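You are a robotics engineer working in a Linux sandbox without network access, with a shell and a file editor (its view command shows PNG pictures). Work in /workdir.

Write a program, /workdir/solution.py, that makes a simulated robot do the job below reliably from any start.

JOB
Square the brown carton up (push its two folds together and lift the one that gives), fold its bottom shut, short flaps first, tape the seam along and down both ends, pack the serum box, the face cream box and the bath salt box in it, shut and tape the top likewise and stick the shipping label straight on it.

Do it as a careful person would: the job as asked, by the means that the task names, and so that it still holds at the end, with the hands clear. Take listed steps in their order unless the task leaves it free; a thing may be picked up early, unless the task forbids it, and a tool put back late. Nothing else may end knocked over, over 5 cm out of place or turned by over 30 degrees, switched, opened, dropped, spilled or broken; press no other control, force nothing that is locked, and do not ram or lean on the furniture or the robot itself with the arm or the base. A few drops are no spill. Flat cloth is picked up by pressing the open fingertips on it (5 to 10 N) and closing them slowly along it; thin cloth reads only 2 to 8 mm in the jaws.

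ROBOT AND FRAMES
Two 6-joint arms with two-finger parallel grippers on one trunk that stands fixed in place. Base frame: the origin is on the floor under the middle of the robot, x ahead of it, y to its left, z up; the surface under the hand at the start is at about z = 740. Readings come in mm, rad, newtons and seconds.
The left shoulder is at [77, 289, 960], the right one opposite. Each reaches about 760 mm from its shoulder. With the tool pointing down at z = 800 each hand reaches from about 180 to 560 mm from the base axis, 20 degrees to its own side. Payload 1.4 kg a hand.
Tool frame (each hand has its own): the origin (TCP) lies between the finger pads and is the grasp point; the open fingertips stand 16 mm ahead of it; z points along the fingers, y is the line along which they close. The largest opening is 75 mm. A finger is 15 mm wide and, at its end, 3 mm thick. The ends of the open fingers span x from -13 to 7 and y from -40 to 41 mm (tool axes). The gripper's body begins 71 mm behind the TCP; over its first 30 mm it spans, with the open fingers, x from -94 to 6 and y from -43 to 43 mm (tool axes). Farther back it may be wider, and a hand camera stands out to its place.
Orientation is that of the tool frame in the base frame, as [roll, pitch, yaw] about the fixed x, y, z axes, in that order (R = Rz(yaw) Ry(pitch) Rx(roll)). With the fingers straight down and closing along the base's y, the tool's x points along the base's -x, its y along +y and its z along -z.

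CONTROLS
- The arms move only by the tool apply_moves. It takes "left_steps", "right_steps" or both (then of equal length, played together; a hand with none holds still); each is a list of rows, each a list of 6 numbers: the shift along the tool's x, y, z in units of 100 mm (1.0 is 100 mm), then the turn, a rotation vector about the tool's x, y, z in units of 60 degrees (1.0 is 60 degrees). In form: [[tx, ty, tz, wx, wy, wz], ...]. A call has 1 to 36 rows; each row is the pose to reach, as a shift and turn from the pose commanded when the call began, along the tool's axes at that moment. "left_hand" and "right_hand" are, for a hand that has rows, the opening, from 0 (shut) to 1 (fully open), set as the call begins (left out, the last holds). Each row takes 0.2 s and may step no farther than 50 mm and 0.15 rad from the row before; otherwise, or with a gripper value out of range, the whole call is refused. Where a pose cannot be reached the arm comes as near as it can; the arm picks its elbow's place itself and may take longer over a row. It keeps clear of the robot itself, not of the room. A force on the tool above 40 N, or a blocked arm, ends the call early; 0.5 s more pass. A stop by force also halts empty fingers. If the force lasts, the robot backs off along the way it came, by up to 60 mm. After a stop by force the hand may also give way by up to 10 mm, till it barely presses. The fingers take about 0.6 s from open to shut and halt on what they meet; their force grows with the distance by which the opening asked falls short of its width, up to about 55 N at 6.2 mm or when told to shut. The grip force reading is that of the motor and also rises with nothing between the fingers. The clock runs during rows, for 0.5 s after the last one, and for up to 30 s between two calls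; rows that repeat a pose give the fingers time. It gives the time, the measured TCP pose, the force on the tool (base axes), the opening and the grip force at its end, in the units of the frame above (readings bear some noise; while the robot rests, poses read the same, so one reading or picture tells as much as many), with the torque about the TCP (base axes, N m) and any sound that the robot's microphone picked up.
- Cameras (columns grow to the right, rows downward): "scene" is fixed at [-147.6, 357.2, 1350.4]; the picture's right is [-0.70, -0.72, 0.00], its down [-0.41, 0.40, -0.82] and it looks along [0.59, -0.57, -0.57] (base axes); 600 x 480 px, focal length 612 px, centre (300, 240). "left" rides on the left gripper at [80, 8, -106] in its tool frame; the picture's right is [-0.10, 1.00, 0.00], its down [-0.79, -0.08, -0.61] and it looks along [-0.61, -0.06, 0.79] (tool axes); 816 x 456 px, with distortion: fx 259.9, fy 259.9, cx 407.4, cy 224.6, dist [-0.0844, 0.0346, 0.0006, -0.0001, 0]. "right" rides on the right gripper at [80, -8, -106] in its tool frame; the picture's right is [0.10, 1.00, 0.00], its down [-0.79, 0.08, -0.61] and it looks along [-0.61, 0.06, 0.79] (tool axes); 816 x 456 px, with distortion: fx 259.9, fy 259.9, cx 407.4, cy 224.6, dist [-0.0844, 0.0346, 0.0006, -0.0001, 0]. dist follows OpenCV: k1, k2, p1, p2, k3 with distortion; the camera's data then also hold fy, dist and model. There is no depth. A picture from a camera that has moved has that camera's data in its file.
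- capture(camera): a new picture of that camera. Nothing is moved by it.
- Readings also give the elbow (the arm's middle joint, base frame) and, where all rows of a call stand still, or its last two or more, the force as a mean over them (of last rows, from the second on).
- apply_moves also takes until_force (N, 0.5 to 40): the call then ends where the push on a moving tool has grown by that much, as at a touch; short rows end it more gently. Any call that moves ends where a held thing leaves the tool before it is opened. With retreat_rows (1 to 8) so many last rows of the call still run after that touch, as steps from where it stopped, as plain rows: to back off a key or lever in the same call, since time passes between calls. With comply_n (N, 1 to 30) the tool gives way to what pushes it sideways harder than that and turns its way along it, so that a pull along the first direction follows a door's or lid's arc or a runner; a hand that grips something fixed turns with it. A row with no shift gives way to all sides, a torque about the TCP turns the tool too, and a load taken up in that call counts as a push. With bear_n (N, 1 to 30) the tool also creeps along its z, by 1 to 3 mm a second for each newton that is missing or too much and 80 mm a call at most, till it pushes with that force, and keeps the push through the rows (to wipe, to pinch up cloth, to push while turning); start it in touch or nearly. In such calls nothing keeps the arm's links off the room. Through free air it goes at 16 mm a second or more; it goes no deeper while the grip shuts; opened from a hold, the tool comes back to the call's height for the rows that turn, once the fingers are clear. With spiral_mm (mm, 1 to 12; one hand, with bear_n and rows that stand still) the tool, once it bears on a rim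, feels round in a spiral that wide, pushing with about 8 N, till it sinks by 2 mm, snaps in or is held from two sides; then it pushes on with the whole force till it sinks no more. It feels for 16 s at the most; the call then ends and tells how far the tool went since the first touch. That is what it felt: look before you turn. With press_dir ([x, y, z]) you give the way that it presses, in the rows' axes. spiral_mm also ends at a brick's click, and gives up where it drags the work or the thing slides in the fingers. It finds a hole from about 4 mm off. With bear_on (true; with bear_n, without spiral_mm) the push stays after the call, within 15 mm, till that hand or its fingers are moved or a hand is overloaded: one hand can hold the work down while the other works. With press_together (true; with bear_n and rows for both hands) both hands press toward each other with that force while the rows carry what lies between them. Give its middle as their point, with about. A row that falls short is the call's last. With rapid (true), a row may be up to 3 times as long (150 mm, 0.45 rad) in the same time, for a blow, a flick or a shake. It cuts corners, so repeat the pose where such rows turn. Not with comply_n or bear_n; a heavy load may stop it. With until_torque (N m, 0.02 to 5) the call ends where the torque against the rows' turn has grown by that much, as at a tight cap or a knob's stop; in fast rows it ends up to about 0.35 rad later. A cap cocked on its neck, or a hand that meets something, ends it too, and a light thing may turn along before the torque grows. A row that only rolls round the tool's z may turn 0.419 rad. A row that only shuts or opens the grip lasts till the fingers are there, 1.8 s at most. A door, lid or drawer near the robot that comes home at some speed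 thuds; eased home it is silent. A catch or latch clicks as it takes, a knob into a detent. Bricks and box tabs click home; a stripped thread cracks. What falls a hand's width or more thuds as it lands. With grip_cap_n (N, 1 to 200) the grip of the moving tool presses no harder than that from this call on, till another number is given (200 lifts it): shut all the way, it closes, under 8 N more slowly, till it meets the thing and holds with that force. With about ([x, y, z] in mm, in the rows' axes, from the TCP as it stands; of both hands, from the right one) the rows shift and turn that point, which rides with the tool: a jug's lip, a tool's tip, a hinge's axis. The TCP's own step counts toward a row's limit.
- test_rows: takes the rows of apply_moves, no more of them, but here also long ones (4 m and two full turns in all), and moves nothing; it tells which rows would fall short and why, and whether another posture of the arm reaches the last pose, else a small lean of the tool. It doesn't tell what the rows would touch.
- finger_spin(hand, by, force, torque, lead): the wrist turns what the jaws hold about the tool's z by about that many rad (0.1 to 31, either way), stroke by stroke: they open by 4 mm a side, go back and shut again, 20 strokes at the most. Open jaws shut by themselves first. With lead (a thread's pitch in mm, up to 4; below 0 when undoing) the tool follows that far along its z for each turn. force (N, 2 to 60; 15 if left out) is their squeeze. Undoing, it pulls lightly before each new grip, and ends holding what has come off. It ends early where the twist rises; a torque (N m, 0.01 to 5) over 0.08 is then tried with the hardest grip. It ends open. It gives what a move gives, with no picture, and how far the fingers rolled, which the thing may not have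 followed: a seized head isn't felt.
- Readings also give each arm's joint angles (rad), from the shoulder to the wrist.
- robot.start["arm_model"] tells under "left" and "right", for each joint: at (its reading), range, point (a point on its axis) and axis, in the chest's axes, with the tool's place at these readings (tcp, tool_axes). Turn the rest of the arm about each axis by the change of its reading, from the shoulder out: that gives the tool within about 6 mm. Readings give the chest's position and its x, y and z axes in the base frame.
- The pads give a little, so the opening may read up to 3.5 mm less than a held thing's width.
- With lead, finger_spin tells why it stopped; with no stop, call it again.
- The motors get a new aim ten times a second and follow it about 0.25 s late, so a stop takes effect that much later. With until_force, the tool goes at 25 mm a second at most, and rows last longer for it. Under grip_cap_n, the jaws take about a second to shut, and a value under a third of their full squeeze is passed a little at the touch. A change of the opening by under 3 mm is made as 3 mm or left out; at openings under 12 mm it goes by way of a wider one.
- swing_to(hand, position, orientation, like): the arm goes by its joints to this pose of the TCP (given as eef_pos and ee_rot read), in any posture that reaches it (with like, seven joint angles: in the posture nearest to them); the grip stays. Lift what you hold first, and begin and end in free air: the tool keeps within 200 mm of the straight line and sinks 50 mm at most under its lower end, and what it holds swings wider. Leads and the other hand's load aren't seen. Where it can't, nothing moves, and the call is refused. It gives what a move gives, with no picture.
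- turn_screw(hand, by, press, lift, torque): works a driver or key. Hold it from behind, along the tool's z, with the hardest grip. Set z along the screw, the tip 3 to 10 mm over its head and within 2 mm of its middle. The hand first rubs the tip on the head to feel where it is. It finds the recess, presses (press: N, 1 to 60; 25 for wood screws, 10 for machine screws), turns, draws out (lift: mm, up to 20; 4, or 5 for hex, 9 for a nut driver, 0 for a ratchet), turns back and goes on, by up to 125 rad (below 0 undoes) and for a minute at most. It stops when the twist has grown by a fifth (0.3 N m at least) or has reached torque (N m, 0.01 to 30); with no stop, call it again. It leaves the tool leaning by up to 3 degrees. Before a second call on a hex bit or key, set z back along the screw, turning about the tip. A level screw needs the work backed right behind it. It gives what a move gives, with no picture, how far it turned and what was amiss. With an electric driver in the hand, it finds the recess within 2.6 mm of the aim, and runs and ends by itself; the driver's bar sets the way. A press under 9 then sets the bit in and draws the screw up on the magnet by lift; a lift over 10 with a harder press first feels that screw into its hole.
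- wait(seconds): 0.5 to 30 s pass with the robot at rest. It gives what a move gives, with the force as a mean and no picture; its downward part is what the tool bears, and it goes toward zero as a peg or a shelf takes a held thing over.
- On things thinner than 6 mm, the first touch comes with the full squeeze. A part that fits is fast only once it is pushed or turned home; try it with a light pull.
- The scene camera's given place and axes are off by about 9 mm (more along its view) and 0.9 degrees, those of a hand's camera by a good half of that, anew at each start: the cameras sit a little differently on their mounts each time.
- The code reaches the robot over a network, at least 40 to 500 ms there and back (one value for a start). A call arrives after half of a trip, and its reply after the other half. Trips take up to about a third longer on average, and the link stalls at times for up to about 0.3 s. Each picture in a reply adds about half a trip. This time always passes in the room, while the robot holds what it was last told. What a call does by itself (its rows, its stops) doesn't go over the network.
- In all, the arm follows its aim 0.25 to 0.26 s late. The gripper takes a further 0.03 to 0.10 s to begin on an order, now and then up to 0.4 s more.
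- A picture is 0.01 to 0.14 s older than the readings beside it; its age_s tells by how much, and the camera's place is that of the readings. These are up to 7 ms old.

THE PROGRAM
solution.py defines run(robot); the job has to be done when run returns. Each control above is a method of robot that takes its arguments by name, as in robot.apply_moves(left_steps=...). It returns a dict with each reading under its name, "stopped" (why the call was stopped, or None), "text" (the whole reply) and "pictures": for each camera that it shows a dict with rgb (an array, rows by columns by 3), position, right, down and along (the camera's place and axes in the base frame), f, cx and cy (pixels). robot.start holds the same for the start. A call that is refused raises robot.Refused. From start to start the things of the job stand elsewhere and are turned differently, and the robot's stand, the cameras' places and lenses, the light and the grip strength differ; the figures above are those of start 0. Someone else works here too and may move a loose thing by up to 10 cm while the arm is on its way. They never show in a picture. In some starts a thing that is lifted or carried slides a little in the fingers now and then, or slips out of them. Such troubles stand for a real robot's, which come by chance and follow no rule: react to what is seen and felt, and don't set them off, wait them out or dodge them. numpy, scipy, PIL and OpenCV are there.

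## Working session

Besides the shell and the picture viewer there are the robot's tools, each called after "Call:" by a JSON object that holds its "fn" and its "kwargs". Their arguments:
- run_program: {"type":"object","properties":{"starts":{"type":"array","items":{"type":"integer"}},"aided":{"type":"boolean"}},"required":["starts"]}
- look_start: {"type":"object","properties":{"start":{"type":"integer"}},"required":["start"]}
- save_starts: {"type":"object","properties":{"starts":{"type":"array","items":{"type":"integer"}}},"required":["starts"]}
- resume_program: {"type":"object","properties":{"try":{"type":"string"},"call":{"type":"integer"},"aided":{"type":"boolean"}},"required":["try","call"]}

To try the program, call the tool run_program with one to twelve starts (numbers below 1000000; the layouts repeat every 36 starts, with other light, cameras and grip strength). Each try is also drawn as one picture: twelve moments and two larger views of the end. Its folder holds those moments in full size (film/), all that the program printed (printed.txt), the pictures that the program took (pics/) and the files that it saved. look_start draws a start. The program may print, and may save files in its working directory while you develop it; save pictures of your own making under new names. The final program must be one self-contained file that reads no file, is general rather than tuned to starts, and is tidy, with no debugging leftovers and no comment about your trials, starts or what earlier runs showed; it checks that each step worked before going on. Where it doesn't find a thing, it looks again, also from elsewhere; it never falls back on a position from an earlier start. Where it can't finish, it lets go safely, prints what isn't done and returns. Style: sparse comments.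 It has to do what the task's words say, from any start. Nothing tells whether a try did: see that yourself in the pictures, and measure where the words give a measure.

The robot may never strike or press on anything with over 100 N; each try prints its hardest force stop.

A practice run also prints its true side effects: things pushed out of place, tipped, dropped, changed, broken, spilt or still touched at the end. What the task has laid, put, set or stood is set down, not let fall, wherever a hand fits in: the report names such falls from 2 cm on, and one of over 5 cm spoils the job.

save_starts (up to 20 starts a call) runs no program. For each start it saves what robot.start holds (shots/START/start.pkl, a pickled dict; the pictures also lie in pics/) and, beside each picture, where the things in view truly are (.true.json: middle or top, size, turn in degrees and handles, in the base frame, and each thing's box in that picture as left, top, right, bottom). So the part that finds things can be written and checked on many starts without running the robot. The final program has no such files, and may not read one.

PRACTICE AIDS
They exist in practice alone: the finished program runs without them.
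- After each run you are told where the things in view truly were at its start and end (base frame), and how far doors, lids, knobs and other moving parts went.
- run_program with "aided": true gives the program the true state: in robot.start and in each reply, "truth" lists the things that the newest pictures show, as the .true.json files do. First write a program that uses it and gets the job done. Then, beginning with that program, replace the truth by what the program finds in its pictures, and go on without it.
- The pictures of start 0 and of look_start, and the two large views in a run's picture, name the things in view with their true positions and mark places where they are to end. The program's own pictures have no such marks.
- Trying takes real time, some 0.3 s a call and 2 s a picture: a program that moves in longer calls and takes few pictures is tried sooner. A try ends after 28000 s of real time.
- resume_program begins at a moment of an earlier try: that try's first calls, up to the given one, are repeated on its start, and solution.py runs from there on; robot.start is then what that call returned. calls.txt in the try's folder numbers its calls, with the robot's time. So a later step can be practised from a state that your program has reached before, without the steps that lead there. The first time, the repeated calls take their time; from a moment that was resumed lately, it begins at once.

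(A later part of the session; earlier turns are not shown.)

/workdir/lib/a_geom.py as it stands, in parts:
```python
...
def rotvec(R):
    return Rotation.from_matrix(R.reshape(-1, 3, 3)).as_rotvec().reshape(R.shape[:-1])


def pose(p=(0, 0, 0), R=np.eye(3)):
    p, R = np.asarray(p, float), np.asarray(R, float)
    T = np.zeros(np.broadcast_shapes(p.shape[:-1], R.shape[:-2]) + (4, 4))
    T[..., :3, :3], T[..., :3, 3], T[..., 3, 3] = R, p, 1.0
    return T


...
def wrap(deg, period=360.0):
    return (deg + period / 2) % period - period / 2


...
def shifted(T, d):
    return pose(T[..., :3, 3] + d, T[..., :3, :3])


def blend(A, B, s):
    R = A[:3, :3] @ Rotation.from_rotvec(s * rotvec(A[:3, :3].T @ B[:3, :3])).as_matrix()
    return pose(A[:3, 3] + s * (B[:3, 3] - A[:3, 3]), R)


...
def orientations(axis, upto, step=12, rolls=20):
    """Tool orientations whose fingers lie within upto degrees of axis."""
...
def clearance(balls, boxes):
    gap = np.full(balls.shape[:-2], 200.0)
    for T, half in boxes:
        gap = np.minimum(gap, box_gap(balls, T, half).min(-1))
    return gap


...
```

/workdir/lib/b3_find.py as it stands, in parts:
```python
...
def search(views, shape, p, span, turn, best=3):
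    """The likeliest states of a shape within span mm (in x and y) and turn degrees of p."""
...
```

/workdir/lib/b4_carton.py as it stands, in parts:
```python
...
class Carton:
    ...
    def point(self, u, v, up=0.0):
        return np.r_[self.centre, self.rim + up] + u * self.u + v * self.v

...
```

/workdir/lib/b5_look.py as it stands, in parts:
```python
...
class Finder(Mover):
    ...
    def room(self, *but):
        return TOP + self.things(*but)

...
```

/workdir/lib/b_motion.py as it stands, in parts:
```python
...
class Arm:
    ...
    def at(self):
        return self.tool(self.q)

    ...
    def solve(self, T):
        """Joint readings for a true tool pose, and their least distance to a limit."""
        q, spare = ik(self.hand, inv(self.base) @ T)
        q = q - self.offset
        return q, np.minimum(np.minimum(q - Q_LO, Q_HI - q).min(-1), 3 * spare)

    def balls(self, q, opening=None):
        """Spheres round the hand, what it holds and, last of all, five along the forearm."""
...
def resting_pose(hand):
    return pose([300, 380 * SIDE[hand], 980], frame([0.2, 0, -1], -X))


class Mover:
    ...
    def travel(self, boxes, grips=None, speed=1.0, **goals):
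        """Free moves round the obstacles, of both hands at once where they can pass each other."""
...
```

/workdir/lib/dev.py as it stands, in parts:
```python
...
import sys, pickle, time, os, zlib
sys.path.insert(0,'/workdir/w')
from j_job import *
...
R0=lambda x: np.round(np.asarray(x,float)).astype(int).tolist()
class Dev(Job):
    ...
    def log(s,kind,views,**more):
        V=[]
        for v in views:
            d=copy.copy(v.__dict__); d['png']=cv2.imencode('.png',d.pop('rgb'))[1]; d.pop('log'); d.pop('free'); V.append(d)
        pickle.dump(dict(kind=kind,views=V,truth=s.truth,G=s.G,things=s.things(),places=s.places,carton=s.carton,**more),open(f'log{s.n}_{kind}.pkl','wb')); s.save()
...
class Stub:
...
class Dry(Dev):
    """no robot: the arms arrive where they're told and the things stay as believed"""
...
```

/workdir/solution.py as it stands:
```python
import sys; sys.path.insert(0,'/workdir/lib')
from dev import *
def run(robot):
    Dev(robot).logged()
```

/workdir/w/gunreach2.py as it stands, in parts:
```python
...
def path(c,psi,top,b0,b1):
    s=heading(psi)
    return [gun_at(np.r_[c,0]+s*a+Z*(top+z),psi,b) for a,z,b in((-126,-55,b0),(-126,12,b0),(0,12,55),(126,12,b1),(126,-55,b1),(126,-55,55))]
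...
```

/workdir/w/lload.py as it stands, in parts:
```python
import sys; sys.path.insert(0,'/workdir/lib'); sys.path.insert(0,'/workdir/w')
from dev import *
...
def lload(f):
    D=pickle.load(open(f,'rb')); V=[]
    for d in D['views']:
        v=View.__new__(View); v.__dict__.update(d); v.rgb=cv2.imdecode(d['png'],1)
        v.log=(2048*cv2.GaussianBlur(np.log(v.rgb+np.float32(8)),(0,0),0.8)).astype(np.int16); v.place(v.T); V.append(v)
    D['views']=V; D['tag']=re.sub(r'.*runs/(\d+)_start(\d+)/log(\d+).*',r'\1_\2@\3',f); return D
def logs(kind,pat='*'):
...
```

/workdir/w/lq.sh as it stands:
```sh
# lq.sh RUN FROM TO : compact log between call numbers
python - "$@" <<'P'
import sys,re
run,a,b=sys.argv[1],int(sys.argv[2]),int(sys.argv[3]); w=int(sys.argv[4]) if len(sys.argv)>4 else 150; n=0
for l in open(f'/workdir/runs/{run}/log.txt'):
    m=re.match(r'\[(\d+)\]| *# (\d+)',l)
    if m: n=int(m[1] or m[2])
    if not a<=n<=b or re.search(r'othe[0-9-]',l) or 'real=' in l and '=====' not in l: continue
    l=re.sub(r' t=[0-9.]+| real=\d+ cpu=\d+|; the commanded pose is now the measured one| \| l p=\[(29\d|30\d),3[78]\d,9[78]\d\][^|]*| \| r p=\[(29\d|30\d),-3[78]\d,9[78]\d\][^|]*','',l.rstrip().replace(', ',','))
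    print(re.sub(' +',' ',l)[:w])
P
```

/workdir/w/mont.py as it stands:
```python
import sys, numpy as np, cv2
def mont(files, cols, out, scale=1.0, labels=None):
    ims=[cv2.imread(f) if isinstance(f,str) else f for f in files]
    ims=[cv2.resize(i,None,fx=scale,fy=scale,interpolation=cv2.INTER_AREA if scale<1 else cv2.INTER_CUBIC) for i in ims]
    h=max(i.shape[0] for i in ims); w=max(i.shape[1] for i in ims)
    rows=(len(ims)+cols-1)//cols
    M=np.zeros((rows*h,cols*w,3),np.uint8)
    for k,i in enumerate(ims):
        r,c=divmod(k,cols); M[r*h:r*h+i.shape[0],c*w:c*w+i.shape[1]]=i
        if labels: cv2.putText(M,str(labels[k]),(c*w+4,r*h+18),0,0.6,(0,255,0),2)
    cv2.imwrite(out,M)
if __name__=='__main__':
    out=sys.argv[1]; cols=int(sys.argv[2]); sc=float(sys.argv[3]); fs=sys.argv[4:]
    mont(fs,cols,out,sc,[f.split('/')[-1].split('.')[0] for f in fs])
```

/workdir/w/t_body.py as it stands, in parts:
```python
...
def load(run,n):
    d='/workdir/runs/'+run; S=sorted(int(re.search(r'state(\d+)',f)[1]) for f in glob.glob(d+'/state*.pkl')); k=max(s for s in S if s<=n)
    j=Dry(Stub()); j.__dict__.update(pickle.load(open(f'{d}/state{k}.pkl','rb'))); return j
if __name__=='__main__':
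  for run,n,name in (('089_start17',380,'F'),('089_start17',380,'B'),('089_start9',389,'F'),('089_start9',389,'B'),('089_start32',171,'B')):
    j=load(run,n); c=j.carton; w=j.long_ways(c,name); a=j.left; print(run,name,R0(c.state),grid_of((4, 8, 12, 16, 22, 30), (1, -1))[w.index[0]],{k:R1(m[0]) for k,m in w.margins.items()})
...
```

```bash
cd /workdir; bash w/lq.sh 089_start14 411 570 170
```

```text
[411] track Carton [456,-209,-47,-2,1,0,2,0] err [4,1,0,0,0,-1,1,-1] 0.49 144 1
[411] ===== packing the boxes
 pair 61 l:reac1.3,trun8.0,slop1.1,cart2.1,room4.3 r:reac1.7,trun8.0,slop1.1,cart2.4,room5.6
[415] confirm [-3,-4,1] 0.57 73 true [-4,-1,0]
[416] spread | l p=[504,-148,916] e=[0,0,-1]/1 W=[0,1,0] o=0.0 | r p=[411,-260,902] e=[5,2,6]/1 W=[0,0,-2] o=0.0
[420] track Carton [461,-211,-54,-3,2,-2,-15,-7] err [-1,-3,0,-1,1,-3,1,-2] 0.55 149 1
 pair 90 l:reac0.7,trun3.7,slop0.7,cart2.2,room4.2 r:reac2.6,trun8.0,slop1.6,cart1.9,room5.3
 # 422 left hand out of reach,approached as far as the arm can: row 6 (row 6: the arm would meet the other arm; short by 6.0 mm and 0.07 rad)
 RETRY a pose is out of reach
[429] track Carton [463,-211,-54,-3,1,-3,-16,-8] err [1,-3,0,-1,0,-3,0,-3] 0.64 139 1
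 pair 56 l:reac0.7,trun3.8,slop0.8,cart2.1,room4.2 r:reac4.1,trun8.0,slop1.7,cart1.7,room5.3
[432] confirm [0,1,0] 0.65 68 true [-1,3,0]
[433] spread | l p=[390,-122,911] e=[1,3,-2]/1 W=[-1,0,0] o=0.0 | r p=[518,-292,891] e=[3,1,1]/1 W=[-1,0,1] o=0.0
[438] track Carton [467,-214,-54,-3,-13,-12,-16,-7] err [2,-2,0,-1,0,-3,0,-2] 0.64 123 1
 pack bath salt box r:reac1.2,trun4.1,room1.3,into1.3 r:reac2.0,trun8.0,cart0.7
 pack bath salt box r:reac1.2,trun4.1,room1.3,into1.3 r:reac2.0,trun8.0,cart0.7
[440] spot bath salt box 50 [327,108,330] err [-5,0,0] [0.8,18.0,0.66]
[442] grip| r p=[326,107,766] e=[-2,-1,-3]/0 W=[0,0,1] o=49.5
[446] down| r p=[484,-196,778] e=[-9,0,-6]/2 W=[0,0,-1] o=49.5
[451] track Carton [466,-216,-54,-3,-14,-9,-16,-7] err [1,-3,0,-1,0,1,0,-2] 0.66 119 1
 pack face cream box r:reac-1.6,trun8.0,room1.8,into0.0 r:reac0.8,trun8.0,cart-0.0
 way left l:reac2.6,trun5.1,room2.2,pick1.8
 restow face cream box left [359.0,85.0,60.0]
[453] spot face cream box 50 [461,106,12] err [-1,2,0] [0.92,16.0,0.96]
[455] grip | l p=[459,108,775] e=[-1,2,-3]/1 W=[0,0,1] o=54.4
[459] down | l p=[357,87,775] e=[-2,2,-3]/0 W=[0,0,-1] o=54.4
 pack face cream box r:reac1.3,trun4.5,room2.1,into1.3 r:reac1.3,trun8.0,cart0.5
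[463] spot face cream box 50 [359,85,61] err [-2,0,1] [0.83,16.0,0.91]
[465] grip| r p=[354,87,776] e=[-1,-1,-2]/0 W=[0,0,1] o=54.7
[469] down| r p=[454,-231,805] e=[-5,-4,20]/1 W=[2,2,-11] o=55.4
 RETRY the face cream box does not go down
[476] down | l p=[287,380,1042] e=[-2,1,1]/0 W=[0,0,-1] o=75.0 | r p=[353,84,775] e=[-1,-4,-3]/1 W=[0,0,-1] o=55.3
[481] track Carton [467,-215,-55,-3,-15,-11,-16,-6] err [2,-2,-1,-1,-2,-1,0,-1] 0.66 126 1
 pack face cream box r:reac1.2,trun4.7,room2.1,into1.3 r:reac1.3,trun8.0,cart0.5
 pack face cream box r:reac1.2,trun4.7,room2.1,into1.3 r:reac1.3,trun8.0,cart0.5
[483] spot face cream box 50 [355,83,62] err [-2,0,1] [0.93,16.0,0.94]
[485] grip| r p=[353,83,775] e=[-3,0,-3]/0 W=[0,0,1] o=54.6
[489] down| r p=[451,-225,805] e=[-6,-3,20]/0 W=[2,1,-11] o=54.7
 RETRY the face cream box does not go down
[496] down | l p=[287,381,1041] e=[-1,1,0]/0 W=[0,0,0] o=13.9 | r p=[353,80,774] e=[-2,-3,-4]/1 W=[0,0,-1] o=54.6
[501] track Carton [468,-215,-55,-3,-14,-11,-17,-4] err [3,-2,-1,-1,-1,-2,-1,1] 0.52 122 1
 pack face cream box r:reac1.3,trun4.4,room2.1,into1.3 r:reac1.3,trun8.0,cart0.5
 pack face cream box r:reac1.3,trun4.4,room2.1,into1.3 r:reac1.3,trun8.0,cart0.5
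[503] spot face cream box 50 [352,80,61] err [-2,0,1] [0.88,16.0,0.92]
[505] grip| r p=[346,82,775] e=[-2,-1,-3]/0 W=[0,0,1] o=54.6
[509] down| r p=[455,-230,806] e=[-6,-4,21]/1 W=[2,1,-12] o=54.7
 RETRY the face cream box does not go down
[516] down | l p=[287,379,1044] e=[-1,0,2]/0 W=[0,0,-1] o=13.9 | r p=[345,79,775] e=[-3,-3,-3]/1 W=[0,0,-1] o=54.6
[521] track Carton [466,-216,-55,-3,-14,-11,-16,-7] err [1,-3,0,-1,0,-2,0,-2] 0.64 122 1
 pack face cream box r:reac1.4,trun4.3,room2.1,into1.3 r:reac1.3,trun8.0,cart0.5
 pack face cream box r:reac1.4,trun4.3,room2.1,into1.3 r:reac1.3,trun8.0,cart0.5
[523] spot face cream box 50 [351,76,61] err [-2,0,0] [0.85,17.0,0.92]
[525] grip| r p=[344,78,774] e=[-2,0,-4]/0 W=[0,0,2] o=54.6
[529] down| r p=[455,-229,791] e=[-5,-2,6]/1 W=[1,1,-5] o=54.4
[534] track Carton [466,-215,-54,-3,-14,-8,-16,-6] err [1,-3,0,-1,-1,1,0,-1] 0.64 118 1
 pack serum box r:reac0.1,trun5.6,room1.4,into0.2 r:reac0.4,trun8.0,cart1.0
 way left l:reac2.8,trun4.9,room1.8,pick1.8
 restow serum box left [334.0,-40.0,240.0]
[536] spot serum box 50 [306,-56,-89] err [119,-97,26] [0.38,19.0,0.16]
[539] spot serum box 130 [254,2,-103] err [68,-40,11] [0.33,30.0,0.28]
[543] spot serum box 200 [169,128,-89] err [-17,86,26] [0.61,23.0,0.22]
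 TRUTH USED
 MOVED the serum box has moved
 pack serum box r:reac3.6,trun-0.8,room1.8,into0.3 r:reac0.9,trun8.0,cart0.4
 way right r:reac2.0,trun3.2,room1.9,pick0.7
 restow serum box right [334.0,35.0,330.0]
[545] spot serum box 50 [237,0,-100] err [50,-42,14] [0.33,15.0,0.21]
 # 546 right hand out of reach,approached as far as the arm can: row 14 (row 14: the arm would meet the robot's body; short by 17.0 mm and 0.052 rad) the right forearm le
 # 547 the right forearm leant on something,up to 5 N
 RETRY a pose is out of reach
 # 549 right hand out of reach,approached as far as the arm can: row 1 (row 1: the arm would meet the robot's body; short by 14.0 mm and 0.017 rad)
 # 552 right hand out of reach,approached as far as the arm can: row 1 (row 1: the arm would meet the robot's body; short by 17.0 mm and 0.052 rad)
 AGAIN a pose is out of reach
 # 556 right hand out of reach,approached as far as the arm can: row 1 (row 1: the arm would meet the robot's body; short by 9.0 mm and 0.0 rad)
 # 559 right hand out of reach,approached as far as the arm can: row 1 (row 1: the arm would meet the robot's body; short by 18.0 mm and 0.052 rad)
packing the boxes failed: a pose is out of reach
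[561] ===== letting go
 # 563 right hand out of reach,approached as far as the arm can: row 1 (row 1: the arm would meet the robot's body; short by 10.0 mm and 0.017 rad)
[565] ===== setting the box down
[565] ===== laying the tape gun down
[565] ===== putting the tape gun back
 way right r:reac1.5,trun8.0,room10.0
[568] spot gun 50 [349,-727,10] err [3,-1,0] [0.71,42.0,0.31]
[570] gun gripped| r p=[275,-758,762] e=[2,-1,0]/0 W=[0,0,0] o=21.9
```

```bash
cd /workdir; cat w/lload.py | head -40; ls runs/089_start14 | grep -E "^log(45|48|50|53)" ; python - <<'P'
import sys; sys.path.insert(0,'/workdir/lib'); sys.path.insert(0,'/workdir/w')
from dev import *
for run,ns in (('089_start14',(451,481,501,521,534)),('089_start11',(455,485,493,506,519)),('089_start6',None),('089_start9',None),('089_start17',None)):
    import glob
    fs=sorted(glob.glob(f'/workdir/runs/{run}/log*_track.pkl'),key=lambda f:int(re.search(r'log(\d+)',f)[1]))
    for f in fs:
        n=int(re.search(r'log(\d+)',f)[1])
        if ns and n not in ns: continue
        D=pickle.load(open(f,'rb')); c=D['found']
        if c.rim>900 or isinstance(c,Lying) or D['true'] is None: continue
        c=c.at(D['true']); o=f'{run} {n}'
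        for name in SIZES:
            t=D['truth'].get(name)
            if t and name not in D['places']:
                d=put(D['G'],t['centre'])-c.point(0,0); o+=f" | {name[:5]} {R0([d@c.u,d@c.v,t['centre'][2]-747])} yaw {round(wrap(t['yaw']-c.yaw,180))} "+str({k:v for k,v in t.items() if k in('tilt','size','up','lean')})
        if '|' in o: print(o)
P
```

```text
import sys; sys.path.insert(0,'/workdir/lib'); sys.path.insert(0,'/workdir/w')
from dev import *
import glob,re
from vload import draw,crop
from mont import mont
np.set_printoptions(precision=1,suppress=True,linewidth=200)
def lload(f):
    D=pickle.load(open(f,'rb')); V=[]
    for d in D['views']:
        v=View.__new__(View); v.__dict__.update(d); v.rgb=cv2.imdecode(d['png'],1)
        v.log=(2048*cv2.GaussianBlur(np.log(v.rgb+np.float32(8)),(0,0),0.8)).astype(np.int16); v.place(v.T); V.append(v)
    D['views']=V; D['tag']=re.sub(r'.*runs/(\d+)_start(\d+)/log(\d+).*',r'\1_\2@\3',f); return D
def logs(kind,pat='*'):
    return sorted(glob.glob(f'/workdir/runs/{pat}/log*_{kind}.pkl'),key=lambda f:[int(x) for x in re.findall(r'\d+',f)])
log451_track.pkl
log453_spot.pkl
log481_track.pkl
log483_spot.pkl
log501_track.pkl
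log503_spot.pkl
log534_track.pkl
log536_spot.pkl
log539_spot.pkl
089_start14 451 | bath  [0, 34, 16] yaw -4 {'size': [85.0, 50.0, 32.0], 'tilt': 0}
089_start14 481 | bath  [0, 34, 16] yaw -4 {'size': [85.0, 50.0, 32.0], 'tilt': 0}
089_start14 501 | bath  [0, 34, 16] yaw -4 {'size': [85.0, 50.0, 32.0], 'tilt': 0}
089_start14 521 | bath  [0, 34, 16] yaw -4 {'size': [85.0, 50.0, 32.0], 'tilt': 0}
089_start14 534 | bath  [-1, 39, 16] yaw -1 {'size': [85.0, 50.0, 32.0], 'tilt': 0} | face  [2, -19, 17] yaw -2 {'size': [56.0, 56.0, 41.0], 'tilt': 0}
089_start11 455 | bath  [-2, 38, 16] yaw -1 {'size': [85.0, 50.0, 32.0], 'tilt': 0}
089_start11 485 | bath  [-2, 38, 16] yaw -1 {'size': [85.0, 50.0, 32.0], 'tilt': 0}
089_start11 493 | bath  [-2, 38, 16] yaw -2 {'size': [85.0, 50.0, 32.0], 'tilt': 0}
089_start11 506 | bath  [-3, 41, 16] yaw -2 {'size': [85.0, 50.0, 32.0], 'tilt': 0} | face  [1, -19, 17] yaw 89 {'size': [56.0, 56.0, 41.0], 'tilt': 0}
089_start11 519 | serum [-5, -7, 57] yaw 89 {'size': [110.0, 38.0, 38.0], 'tilt': 0} | bath  [-3, 41, 16] yaw -2 {'size': [85.0, 50.0, 32.0], 'tilt': 0} | face  [1, -19, 17] yaw 89 {'size': [56.0, 56.0, 41.0], 'tilt': 0}
089_start6 284 | bath  [3, 36, 17] yaw -1 {'size': [85.0, 50.0, 32.0], 'tilt': 0}
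089_start6 292 | bath  [3, 37, 16] yaw -1 {'size': [85.0, 50.0, 32.0], 'tilt': 0}
089_start6 309 | bath  [3, 37, 16] yaw -1 {'size': [85.0, 50.0, 32.0], 'tilt': 0}
089_start6 322 | bath  [4, 39, 16] yaw -1 {'size': [85.0, 50.0, 32.0], 'tilt': 0} | face  [0, -20, 17] yaw 89 {'size': [56.0, 56.0, 41.0], 'tilt': 0}
089_start6 345 | serum [-4, -7, 57] yaw 90 {'size': [110.0, 38.0, 38.0], 'tilt': 0} | bath  [4, 39, 16] yaw -1 {'size': [85.0, 50.0, 32.0], 'tilt': 0} | face  [0, -20, 17] yaw 89 {'size': [56.0, 56.0, 41.0], 'tilt': 0}
089_start6 356 | serum [-4, -6, 57] yaw 90 {'size': [110.0, 38.0, 38.0], 'tilt': 0} | bath  [4, 38, 16] yaw -1 {'size': [85.0, 50.0, 32.0], 'tilt': 0} | face  [0, -20, 17] yaw 89 {'size': [56.0, 56.0, 41.0], 'tilt': 0}
089_start6 369 | serum [-5, -7, 57] yaw 89 {'size': [110.0, 38.0, 38.0], 'tilt': 0} | bath  [3, 39, 16] yaw -2 {'size': [85.0, 50.0, 32.0], 'tilt': 0} | face  [0, -20, 17] yaw 89 {'size': [56.0, 56.0, 41.0], 'tilt': 0}
089_start6 383 | serum [-5, -7, 57] yaw 89 {'size': [110.0, 38.0, 38.0], 'tilt': 0} | bath  [4, 39, 16] yaw -2 {'size': [85.0, 50.0, 32.0], 'tilt': 0} | face  [0, -20, 17] yaw 88 {'size': [56.0, 56.0, 41.0], 'tilt': 0}
089_start6 395 | serum [-4, -6, 57] yaw 89 {'size': [110.0, 38.0, 38.0], 'tilt': 0} | bath  [4, 40, 16] yaw -2 {'size': [85.0, 50.0, 32.0], 'tilt': 0} | face  [0, -19, 17] yaw 88 {'size': [56.0, 56.0, 41.0], 'tilt': 0}
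089_start6 405 | serum [-4, -6, 57] yaw 88 {'size': [110.0, 38.0, 38.0], 'tilt': 0} | bath  [4, 40, 16] yaw -2 {'size': [85.0, 50.0, 32.0], 'tilt': 0} | face  [-1, -19, 17] yaw 88 {'size': [56.0, 56.0, 41.0], 'tilt': 0}
089_start6 437 | serum [-4, -6, 56] yaw 89 {'size': [110.0, 38.0, 38.0], 'tilt': 0} | bath  [4, 40, 16] yaw -2 {'size': [85.0, 50.0, 32.0], 'tilt': 0} | face  [-1, -20, 17] yaw 88 {'size': [56.0, 56.0, 41.0], 'tilt': 0}
089_start9 274 | bath  [1, 35, 16] yaw -1 {'size': [85.0, 50.0, 32.0], 'tilt': 0}
089_start9 282 | bath  [2, 41, 16] yaw 1 {'size': [85.0, 50.0, 32.0], 'tilt': 0}
089_start9 292 | bath  [2, 41, 16] yaw 0 {'size': [85.0, 50.0, 32.0], 'tilt': 0}
089_start9 302 | bath  [3, 42, 16] yaw 0 {'size': [85.0, 50.0, 32.0], 'tilt': 0}
089_start9 325 | bath  [2, 45, 16] yaw -1 {'size': [85.0, 50.0, 32.0], 'tilt': 0} | face  [0, -18, 17] yaw -1 {'size': [56.0, 56.0, 41.0], 'tilt': 0}
089_start9 348 | serum [-1, -19, 57] yaw 87 {'size': [110.0, 38.0, 38.0], 'tilt': 0} | bath  [2, 45, 16] yaw -1 {'size': [85.0, 50.0, 32.0], 'tilt': 0} | face  [1, -17, 17] yaw -1 {'size': [56.0, 56.0, 41.0], 'tilt': 0}
089_start9 355 | serum [-1, -19, 57] yaw 87 {'size': [110.0, 38.0, 38.0], 'tilt': 0} | bath  [2, 45, 16] yaw -1 {'size': [85.0, 50.0, 32.0], 'tilt': 0} | face  [1, -17, 17] yaw -1 {'size': [56.0, 56.0, 41.0], 'tilt': 0}
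089_start9 368 | serum [-2, -19, 57] yaw 87 {'size': [110.0, 38.0, 38.0], 'tilt': 0} | bath  [2, 45, 16] yaw -1 {'size': [85.0, 50.0, 32.0], 'tilt': 0} | face  [0, -18, 17] yaw -1 {'size': [56.0, 56.0, 41.0], 'tilt': 0}
089_start9 381 | serum [-1, -19, 57] yaw 88 {'size': [110.0, 38.0, 38.0], 'tilt': 0} | bath  [2, 45, 16] yaw -1 {'size': [85.0, 50.0, 32.0], 'tilt': 0} | face  [0, -17, 17] yaw -1 {'size': [56.0, 56.0, 41.0], 'tilt': 0}
089_start9 386 | serum [-1, -19, 57] yaw 88 {'size': [110.0, 38.0, 38.0], 'tilt': 0} | bath  [2, 45, 16] yaw -1 {'size': [85.0, 50.0, 32.0], 'tilt': 0} | face  [0, -17, 17] yaw -1 {'size': [56.0, 56.0, 41.0], 'tilt': 0}
089_start9 389 | serum [-1, -19, 57] yaw 88 {'size': [110.0, 38.0, 38.0], 'tilt': 0} | bath  [2, 45, 16] yaw -1 {'size': [85.0, 50.0, 32.0], 'tilt': 0} | face  [0, -17, 17] yaw -1 {'size': [56.0, 56.0, 41.0], 'tilt': 0}
089_start9 401 | serum [-2, -19, 57] yaw 87 {'size': [110.0, 38.0, 38.0], 'tilt': 0} | bath  [2, 45, 16] yaw -1 {'size': [85.0, 50.0, 32.0], 'tilt': 0} | face  [0, -18, 17] yaw -1 {'size': [56.0, 56.0, 41.0], 'tilt': 0}
089_start9 406 | serum [-2, -19, 57] yaw 87 {'size': [110.0, 38.0, 38.0], 'tilt': 0} | bath  [2, 45, 16] yaw -1 {'size': [85.0, 50.0, 32.0], 'tilt': 0} | face  [0, -18, 17] yaw -1 {'size': [56.0, 56.0, 41.0], 'tilt': 0}
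089_start9 420 | serum [-1, -19, 57] yaw 88 {'size': [110.0, 38.0, 38.0], 'tilt': 0} | bath  [3, 46, 16] yaw -1 {'size': [85.0, 50.0, 32.0], 'tilt': 0} | face  [1, -17, 17] yaw -1 {'size': [56.0, 56.0, 41.0], 'tilt': 0}
089_start9 425 | serum [-1, -19, 57] yaw 88 {'size': [110.0, 38.0, 38.0], 'tilt': 0} | bath  [3, 46, 16] yaw -1 {'size': [85.0, 50.0, 32.0], 'tilt': 0} | face  [1, -17, 17] yaw -1 {'size': [56.0, 56.0, 41.0], 'tilt': 0}
089_start17 310 | bath  [-2, 38, 16] yaw 0 {'size': [85.0, 50.0, 32.0], 'tilt': 0}
089_start17 318 | bath  [-1, 37, 16] yaw 1 {'size': [85.0, 50.0, 32.0], 'tilt': 0}
089_start17 341 | bath  [-2, 39, 16] yaw 1 {'size': [85.0, 50.0, 32.0], 'tilt': 0} | face  [8, -19, 19] yaw -89 {'size': [56.0, 56.0, 41.0], 'tilt': 4}
089_start17 364 | serum [-3, -14, 58] yaw 88 {'size': [110.0, 38.0, 38.0], 'tilt': 4} | bath  [-2, 40, 16] yaw 1 {'size': [85.0, 50.0, 32.0], 'tilt': 0} | face  [8, -19, 19] yaw -90 {'size': [56.0, 56.0, 41.0], 'tilt': 4}
089_start17 378 | serum [-2, -14, 58] yaw 88 {'size': [110.0, 38.0, 38.0], 'tilt': 4} | bath  [-2, 39, 16] yaw 1 {'size': [85.0, 50.0, 32.0], 'tilt': 0} | face  [8, -20, 19] yaw -90 {'size': [56.0, 56.0, 41.0], 'tilt': 4}
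089_start17 391 | serum [-2, -15, 58] yaw 88 {'size': [110.0, 38.0, 38.0], 'tilt': 4} | bath  [-2, 39, 16] yaw 1 {'size': [85.0, 50.0, 32.0], 'tilt': 0} | face  [8, -19, 19] yaw -90 {'size': [56.0, 56.0, 41.0], 'tilt': 4}
089_start17 404 | serum [-3, -13, 58] yaw 88 {'size': [110.0, 38.0, 38.0], 'tilt': 4} | bath  [-2, 39, 16] yaw 1 {'size': [85.0, 50.0, 32.0], 'tilt': 0} | face  [7, -19, 19] yaw -90 {'size': [56.0, 56.0, 41.0], 'tilt': 4}
089_start17 417 | serum [-2, -14, 58] yaw 88 {'size': [110.0, 38.0, 38.0], 'tilt': 4} | bath  [-2, 39, 16] yaw 1 {'size': [85.0, 50.0, 32.0], 'tilt': 0} | face  [8, -19, 19] yaw -90 {'size': [56.0, 56.0, 41.0], 'tilt': 4}
089_start17 431 | serum [-3, -14, 58] yaw 89 {'size': [110.0, 38.0, 38.0], 'tilt': 4} | bath  [-2, 39, 16] yaw 2 {'size': [85.0, 50.0, 32.0], 'tilt': 0} | face  [8, -19, 19] yaw -89 {'size': [56.0, 56.0, 41.0], 'tilt': 4}
```

```bash
cd /workdir; bash w/lq.sh 089_start14 108 311 130 | grep -vE "confirm|^ way|^ pair"
```

```text
[112] track Carton [487,-224,-31,5,-2,-1,1,2] err [-1,1,0,-9,-1,-1,1,1] 0.35 164 5
 TRUTH USED
[112] ===== folding its bottom shut
[117] shifted| r p=[403,-256,964] e=[-1,1,-1]/0 W=[0,0,0] o=2.9
[122] track Carton [467,-225,-47,13,-2,0,-1,0] err [0,-1,0,1,-1,-1,0,-1] 0.65 148 1
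[126] spread | l p=[527,-177,984] e=[2,1,-4]/1 W=[-1,1,0] o=0.0 | r p=[397,-258,968] e=[-5,-4,-2]/2 W=[1,1,0] o=0.0
[130] track Carton [430,-250,-30,13,3,-2,5,-8] err [-6,-6,0,0,4,-2,6,-5] 0.48 137 1
[135] shifted| r p=[405,-254,964] e=[-2,0,-1]/0 W=[0,0,0] o=2.9
[140] track Carton [463,-219,-47,7,3,-2,0,-4] err [-1,-1,0,1,4,-3,0,-1] 0.62 153 1
[144] spread | l p=[519,-164,978] e=[3,2,-9]/1 W=[-1,1,1] o=0.0 | r p=[397,-260,969] e=[-5,-4,-1]/2 W=[1,1,0] o=0.0
[148] track Carton [425,-249,-31,9,3,-3,2,-11] err [-6,-7,-2,-2,4,-3,5,-6] 0.46 136 4
[153] shifted| r p=[403,-256,964] e=[-2,0,-1]/1 W=[0,0,0] o=2.9
[158] track Carton [458,-220,-47,6,1,-2,4,-8] err [-4,-2,1,1,2,-3,4,-3] 0.55 156 1
[162] spread | l p=[512,-162,982] e=[2,2,-5]/1 W=[-1,1,1] o=0.0 | r p=[394,-261,969] e=[-4,-3,-1]/2 W=[1,1,0] o=0.0
[167] track Carton [422,-254,-36,6,3,-1,2,-13] err [-4,-3,-1,-1,4,-2,4,-6] 0.51 125 1
[172] shifted| r p=[402,-257,963] e=[-3,-1,-2]/1 W=[0,0,0] o=2.9
[177] track Carton [457,-223,-48,6,2,0,3,-12] err [-6,-4,0,0,4,-1,3,-5] 0.49 155 1
[181] spread | l p=[511,-168,981] e=[2,0,-6]/1 W=[-1,1,1] o=0.0 | r p=[393,-263,969] e=[-4,-3,-1]/1 W=[1,1,0] o=0.0
[185] track Carton [409,-254,-46,0,1,-2,2,-10] err [-3,-4,0,0,2,-2,4,-3] 0.58 100 1
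 RETRY it did not work in several tries
[190] track Carton [411,-251,-46,0,1,1,-3,-9] err [-1,-1,1,0,2,1,0,-2] 0.52 152 1
[195] shifted| r p=[399,-260,962] e=[-3,-1,-3]/1 W=[0,0,1] o=2.9
[200] track Carton [455,-211,-47,0,0,-2,-2,-9] err [-1,0,0,-1,1,-2,0,-2] 0.62 157 1
[204] spread | l p=[505,-150,985] e=[2,1,-2]/1 W=[-1,1,1] o=0.0 | r p=[395,-257,970] e=[-4,-3,0]/2 W=[1,1,0] o=0.0
[208] track Carton [431,-236,-33,5,1,-1,1,-10] err [0,-5,0,0,2,-1,4,-3] 0.56 109 1
[213] shifted| r p=[402,-257,963] e=[-3,-1,-2]/1 W=[0,0,1] o=2.9
[218] track Carton [458,-213,-47,6,0,-2,-3,-6] err [0,1,0,0,1,-2,-2,1] 0.61 150 1
[222] spread | l p=[513,-157,982] e=[2,1,-6]/1 W=[-1,1,1] o=0.0 | r p=[395,-254,968] e=[-3,-3,-1]/1 W=[0,1,0] o=0.0
[226] track Carton [426,-239,-35,8,2,-2,1,-11] err [-1,-4,0,0,3,-2,4,-3] 0.56 104 1
[231] shifted| r p=[402,-257,963] e=[-2,0,-2]/0 W=[0,0,0] o=2.9
[236] track Carton [457,-214,-47,6,2,-2,-1,-9] err [-4,0,0,0,3,-2,0,-1] 0.57 153 1
[240] spread | l p=[513,-158,984] e=[3,1,-3]/1 W=[-1,0,1] o=0.0 | r p=[392,-255,969] e=[-5,-4,-1]/2 W=[1,1,0] o=0.0
[244] track Carton [427,-248,-36,11,3,-4,-3,-12] err [-4,-2,0,1,4,-4,0,-2] 0.59 107 1
[249] shifted| r p=[397,-260,961] e=[-5,-1,-4]/1 W=[0,0,1] o=2.9
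[254] track Carton [465,-222,-48,10,1,-2,-4,-9] err [-1,1,0,0,2,-2,-2,1] 0.63 157 1
[258] spread | l p=[522,-170,982] e=[2,2,-5]/1 W=[-1,1,1] o=0.0 | r p=[397,-258,968] e=[-4,-3,-2]/2 W=[0,1,0] o=0.0
[262] track Carton [419,-256,-47,4,2,-3,-1,-12] err [0,-3,1,2,3,-3,3,-1] 0.53 139 1
 RETRY it did not work in several tries
[267] track Carton [417,-256,-48,3,1,-1,-4,-13] err [-2,-3,0,0,2,-1,0,-2] 0.52 155 1
[272] shifted| r p=[399,-261,962] e=[-2,-2,-3]/1 W=[0,0,1] o=2.9
[277] track Carton [457,-214,-48,2,0,-2,-5,-11] err [0,0,0,0,1,-3,-2,0] 0.62 161 1
[281] in | l p=[358,-158,891] e=[2,-3,3]/1 W=[0,1,-2] o=75.0 | r p=[500,-317,893] e=[-1,0,2]/0 W=[0,0,-3] o=75.0
[282] pinched | l p=[356,-153,887] e=[-1,2,-1]/0 W=[0,0,-2] o=15.5 | r p=[501,-316,887] e=[0,0,-4]/1 W=[0,0,-1] o=16.2
[287] track Carton [458,-215,-49,2,92,89,-2,-12] err [3,-3,0,1,1,0,2,-1] 0.55 188 1
[291] flap held | l p=[459,-81,977] e=[0,0,0]/0 W=[-1,1,0] o=2.6
[293] creased | l p=[401,-129,916] e=[-3,0,-7]/2 W=[1,0,-10] o=2.7
[299] track Carton [459,-210,-48,2,90,89,-8,46] err [4,2,1,1,-1,0,-4,0] 0.46 190 4
[303] flap held | l p=[324,-188,977] e=[0,0,-1]/1 W=[0,1,0] o=2.6
[305] creased | l p=[375,-139,915] e=[-2,3,-8]/2 W=[1,-3,-11] o=2.6
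[311] track Carton [463,-210,-48,3,92,91,46,46] err [3,-1,1,1,1,2,0,-1] 0.57 193 1
[311] ===== taping its bottom
```

```bash
cd /workdir; bash w/lq.sh 089_start11 90 296 130 | grep -vE "confirm|^ way|^ pair|shifted"
```

```text
[93] track Carton [512,-234,-39,8,0,-3,0,1] err [4,1,0,-3,1,-3,-1,0] 0.5 165 1
[93] ===== folding its bottom shut
[103] track Carton [464,-216,-47,11,-1,0,0,1] err [2,-1,0,1,0,0,0,0] 0.64 144 1
[107] spread | l p=[522,-167,974] e=[2,0,-13]/1 W=[-1,2,1] o=0.0 | r p=[394,-248,967] e=[-4,-3,-1]/2 W=[1,1,0] o=0.0
[111] track Carton [425,-248,-34,12,1,-1,6,-11] err [-4,-5,0,0,2,-1,6,-6] 0.58 97 1
[121] track Carton [461,-215,-46,7,2,-3,3,-7] err [-1,1,1,1,2,-3,2,-2] 0.58 155 1
[125] spread | l p=[514,-158,979] e=[0,1,-6]/1 W=[-1,1,1] o=0.0 | r p=[396,-253,967] e=[-4,-3,-1]/1 W=[0,1,0] o=0.0
[129] track Carton [445,-228,-39,7,1,-1,-1,-6] err [2,3,0,0,1,-1,0,1] 0.63 167 1
[139] track Carton [465,-215,-47,8,0,-2,-2,-8] err [1,0,0,1,1,-2,-2,-1] 0.67 150 1
[143] spread | l p=[521,-162,980] e=[2,-1,-7]/1 W=[-1,2,1] o=0.0 | r p=[398,-251,967] e=[-4,-3,-1]/2 W=[0,1,0] o=0.0
[147] track Carton [433,-247,-34,12,2,-1,2,-9] err [-2,-1,0,2,3,-1,2,-2] 0.65 148 1
[157] track Carton [466,-218,-47,12,3,-3,-2,-8] err [0,1,0,3,4,-3,-3,0] 0.54 153 1
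[161] spread | l p=[525,-169,979] e=[2,0,-8]/1 W=[-1,2,1] o=0.0 | r p=[396,-250,966] e=[-4,-4,-3]/2 W=[0,1,1] o=0.0
[165] track Carton [435,-249,-34,14,0,0,2,-10] err [-1,-1,1,0,1,0,2,-2] 0.6 136 1
 RETRY it did not work in several tries
[170] track Carton [436,-248,-34,14,2,-2,0,-13] err [0,0,0,0,3,-2,1,-4] 0.54 162 1
[180] track Carton [466,-219,-47,13,2,-3,3,-10] err [-1,1,0,2,3,-3,2,-2] 0.59 155 1
[184] spread | l p=[523,-172,981] e=[0,-1,-6]/1 W=[-1,1,1] o=0.0 | r p=[395,-249,968] e=[-4,-3,-1]/2 W=[1,1,0] o=0.0
[188] track Carton [425,-245,-41,4,0,-1,-1,-10] err [3,0,0,1,1,-1,0,0] 0.53 127 1
[198] track Carton [459,-211,-47,5,2,-2,-3,-10] err [1,1,0,1,2,-2,-2,-1] 0.65 149 1
[202] spread | l p=[512,-155,984] e=[2,0,-4]/1 W=[-1,1,1] o=0.0 | r p=[394,-251,967] e=[-4,-3,-1]/2 W=[1,1,0] o=0.0
[206] track Carton [464,-241,-36,-1,1,1,-1,-11] err [15,-13,0,-12,2,1,0,0] 0.32 158 4
 TRUTH USED
[216] track Carton [467,-219,-47,11,-1,0,-3,-12] err [2,0,1,1,0,0,-2,-1] 0.64 146 1
[220] spread | l p=[526,-170,981] e=[3,0,-6]/1 W=[-1,2,1] o=0.0 | r p=[397,-253,966] e=[-5,-4,-2]/2 W=[1,1,0] o=0.0
[224] track Carton [422,-244,-42,3,0,-2,-1,-12] err [4,0,0,1,0,-2,1,0] 0.56 122 1
[234] track Carton [458,-211,-47,3,-2,1,2,-14] err [2,-2,0,0,-2,1,2,-2] 0.6 153 1
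[238] spread | l p=[509,-152,980] e=[1,1,-7]/1 W=[-1,1,1] o=0.0 | r p=[395,-251,967] e=[-4,-2,-1]/1 W=[1,1,0] o=0.0
[242] track Carton [423,-246,-41,5,2,-2,3,-12] err [1,-2,-3,-5,3,-2,3,0] 0.42 124 4
[245] track Carton [420,-252,-42,5,1,-1,9,-13] err [-3,-8,-4,-5,1,-1,9,-1] 0.36 243 4
[248] track Carton [427,-245,-39,9,0,-2,-3,-10] err [5,0,-1,-1,1,-2,-3,2] 0.44 393 4
[258] track Carton [460,-215,-47,10,1,-3,-4,-12] err [0,1,0,1,1,-3,-2,0] 0.65 142 1
[262] in | l p=[371,-153,899] e=[8,-4,12]/3 W=[-1,-1,-4] o=74.8 | r p=[503,-314,894] e=[-1,-2,3]/0 W=[0,0,-3] o=75.0
 # 263 stopped in row 1 (left hand): the held thing left the tool
[266] pinched | l p=[366,-148,895] e=[3,0,7]/2 W=[-1,-1,-4] o=16.0 | r p=[505,-316,889] e=[2,-4,-2]/1 W=[-1,0,-1] o=15.8
[271] track Carton [466,-218,-48,2,97,101,-1,-18] err [4,-4,0,0,-6,-3,1,-4] 0.47 187 3
[275] flap held | l p=[470,-81,974] e=[0,-1,-1]/0 W=[-1,2,0] o=2.5
[277] creased | l p=[410,-132,920] e=[-1,1,-3]/2 W=[1,-1,-10] o=2.8
[283] track Carton [464,-216,-47,3,97,101,-1,47] err [4,0,0,0,3,4,0,1] 0.51 180 1
[287] flap held | l p=[336,-190,978] e=[1,0,0]/0 W=[0,1,0] o=2.5
 # 288 stopped in row 19 (left hand): the arm was blocked
[290] creased | l p=[379,-148,931] e=[0,0,0]/0 W=[0,1,0] o=2.5
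[296] track Carton [461,-216,-48,2,94,102,44,47] err [2,2,0,0,0,6,0,1] 0.58 173 1
[296] ===== taping its bottom
```

```bash
cd /workdir
cat > w/exp_body.py <<'P'
import sys; sys.path.insert(0,'/workdir/lib')
from dev import *
def run(robot):
    j=Dev(robot); rng=np.random.default_rng(1); out=[]
    j.travel(UNSEEN,**{h:resting_pose(h) for h in HANDS})
    for hand in HANDS:
        arm=j.arms[hand]; n=0; t0=time.time()
        Rs=orientations(-Z,100,6,10)
        while n<(260 if hand=='left' else 60):
            R=Rs[rng.integers(len(Rs))]
            if R[0,2]<-0.2: continue
            p=np.array([rng.uniform(150,420),SIDE[hand]*rng.uniform(-200,330),rng.uniform(750,960)])
            s=np.linspace(0,1,30)[:,None]
            T=pose(p+(1-s)*np.array([110,0,35.]),R); q,room=arm.solve(T)
            if room.min()<0.06: continue
            g=clearance(arm.balls(q,26.0)[:,:-3],TRUNK)
            if g[0]<60 or g[-1]>5: continue
            P=np.r_[[blend(arm.command,shifted(T[0],60*Z),k) for k in (0.5,1)],T]
            D=inv(arm.command)@P
            try: r=robot.test_rows(**{hand+'_steps':np.c_[D[:,:3,3]/100,rotvec(D[:,:3,:3])/(np.pi/3)].tolist()})
            except robot.Refused as e: r={'text':'REFUSED '+str(e)}
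            out.append((hand,q,g,r['text'])); n+=1
        print(hand,time.time()-t0)
    pickle.dump(out,open('body.pkl','wb'))
    for o in out[:3]: print(np.round(o[2][::5]),o[3][:400])
P
cp w/exp_body.py solution.py; python - <<'P'
import sys; sys.path.insert(0,'/workdir/lib')
from dev import *
import time
arm=Dry(Stub()).left; hand='left'; rng=np.random.default_rng(1); Rs=orientations(-Z,100,6,10); n=k=0; t0=time.time()
while n<20:
    k+=1;R=Rs[rng.integers(len(Rs))]
    if R[0,2]<-0.2: continue
    p=np.array([rng.uniform(150,420),SIDE[hand]*rng.uniform(-200,330),rng.uniform(750,960)])
    s=np.linspace(0,1,30)[:,None]
    T=pose(p+(1-s)*np.array([110,0,35.]),R); q,room=arm.solve(T)
    if room.min()<0.06: continue
    g=clearance(arm.balls(q,26.0)[:,:-3],TRUNK)
    if g[0]<60 or g[-1]>5: continue
    n+=1
print(k,time.time()-t0)
P
```

```text
779 0.1828017234802246
```

Call:
{"fn": "run_program", "kwargs": {"starts": [19], "aided": true}}

```text
start 19: the program ran to its end; ended at 111 s after 321 calls; force stops 0; side effects: none; picture: runs/090_start19/film.png
truly, at the start (base frame, mm): brown carton middle [385.0, -148.0, 742.0], turned -75.0 degrees; serum box middle [257.0, 189.0, 759.0], turned 96.0 degrees; brown carton inside top [342.0, -159.0, 818.0], turned -75.0 degrees; face cream box middle [382.0, 232.0, 760.0], turned -85.0 degrees; bath salt box middle [360.0, 64.0, 756.0], turned 33.0 degrees; shipping label middle [539.0, 130.0, 815.0], turned -88.0 degrees; brown carton left bottom flap middle [294.0, -136.0, 748.0], turned to 0.0 degrees (shut 90.0, open 0.0); brown carton front bottom flap middle [299.0, -171.0, 742.0], turned to 0.0 degrees (shut 90.0, open 0.0); brown carton left wall middle [375.0, -114.0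, 748.0], turned to 2.0 degrees (shut 90.0, open 0.0); brown carton left top flap middle [457.0, -91.0, 748.0], turned to 0.0 degrees (shut 90.0, open 0.0); brown carton back bottom flap middle [339.0, -316.0, 751.0], turned to 0.0 degrees (shut 90.0, open 0.0); brown carton front top flap middle [470.0, -124.0, 742.0], turned to 0.0 degrees (shut 90.0, open 0.0); brown carton back wall middle [424.0, -292.0, 751.0], turned to 178.0 degrees (shut 90.0, open 0.0); brown carton right bottom flap middle [352.0, -348.0, 744.0], turned to -0.0 degrees (shut 90.0, open 0.0); brown carton back top flap middle [510.0, -269.0, 751.0], turned to 0.0 degrees (shut 90.0, open 0.0); red tape gun middle [435.0, -466.0, 769.0], turned 4.0 degrees
truly, at the end (base frame, mm): brown carton middle [385.0, -148.0, 742.0], turned -75.0 degrees; serum box middle [257.0, 189.0, 759.0], turned 96.0 degrees; brown carton inside top [342.0, -159.0, 818.0], turned -75.0 degrees; face cream box middle [382.0, 232.0, 760.0], turned -85.0 degrees; bath salt box middle [360.0, 64.0, 756.0], turned 33.0 degrees; shipping label middle [539.0, 130.0, 815.0], turned -88.0 degrees; brown carton back bottom flap middle [339.0, -316.0, 751.0], turned to 0.0 degrees (shut 90.0, open 0.0); brown carton right bottom flap middle [352.0, -348.0, 744.0], turned to -0.0 degrees (shut 90.0, open 0.0); brown carton back wall middle [424.0, -292.0, 751.0], turned to 178.0 degrees (shut 90.0, open 0.0); red tape gun middle [435.0, -466.0, 769.0], turned 4.0 degrees; brown carton front bottom flap middle [299.0, -171.0, 742.0], turned to 0.0 degrees (shut 90.0, open 0.0); brown carton back top flap middle [510.0, -269.0, 751.0], turned to 0.0 degrees (shut 90.0, open 0.0); brown carton left bottom flap middle [294.0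, -136.0, 748.0], turned to 0.0 degrees (shut 90.0, open 0.0); brown carton left wall middle [375.0, -114.0, 748.0], turned to 2.0 degrees (shut 90.0, open 0.0); pink pyjama shorts middle [621.0, 384.0, 781.0], its own corners (two of the hem, then the upper outer ends) [[577.0, 399.0, 745.0], [585.0, 288.0, 746.0], [698.0, 284.0, 745.0], [720.0, 413.0, 747.0]], the middle of its top edge [649.0, 318.0, 745.0], 17% lying open; brown carton front top flap middle [470.0, -124.0, 742.0], turned to 0.0 degrees (shut 90.0, open 0.0)
truly, parts that move: brown carton left bottom flap turns from 90 (shut) to 0 (open) degrees: 0 at the start, 0 to 0 on the way, 0 at the end; brown carton front bottom flap turns from 90 (shut) to 0 (open) degrees: 0 at the start, 0 to 0 on the way, 0 at the end; brown carton left wall turns from 90 (shut) to 0 (open) degrees: 2 at the start, 2 to 2 on the way, 2 at the end; brown carton left top flap turns from 90 (shut) to 0 (open) degrees: 0 at the start, 0 to 0 on the way, 0 at the end; brown carton back bottom flap turns from 90 (shut) to 0 (open) degrees: 0 at the start, 0 to 0 on the way, 0 at the end; brown carton front top flap turns from 90 (shut) to 0 (open) degrees: 0 at the start, 0 to 0 on the way, 0 at the end; brown carton back wall turns from 90 (shut) to 0 (open) degrees: 178 at the start, 178 to 178 on the way, 178 at the end; brown carton right bottom flap turns from 90 (shut) to 0 (open) degrees: -0 at the start, -0 to -0 on the way, -0 at the end
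left 252.21845626831055
right 42.01871848106384
[111.  92.  73.  54.  35.  16.] left hand would fall short: row 28, 29, 30, 31, 32 (row 28: the arm would meet the robot's body; short by 6.0 mm and 0.0 rad; no clear posture reaches the last pose from here; it does with the tool turned by [-0.157, 0.122, -0.175] rad about the base axes)
[114.  94.  74.  55.  35.  16.] every row is in reach
[ 72.  57.  45.  26.   6. -14.] left hand would fall short: row 22, 23, 24, 25, 26, 27, 28, 29, 30, 31, 32 (row 22: the arm would meet the robot's body; short by 6.0 mm and 0.0 rad; no clear posture reaches the last pose from here)
```

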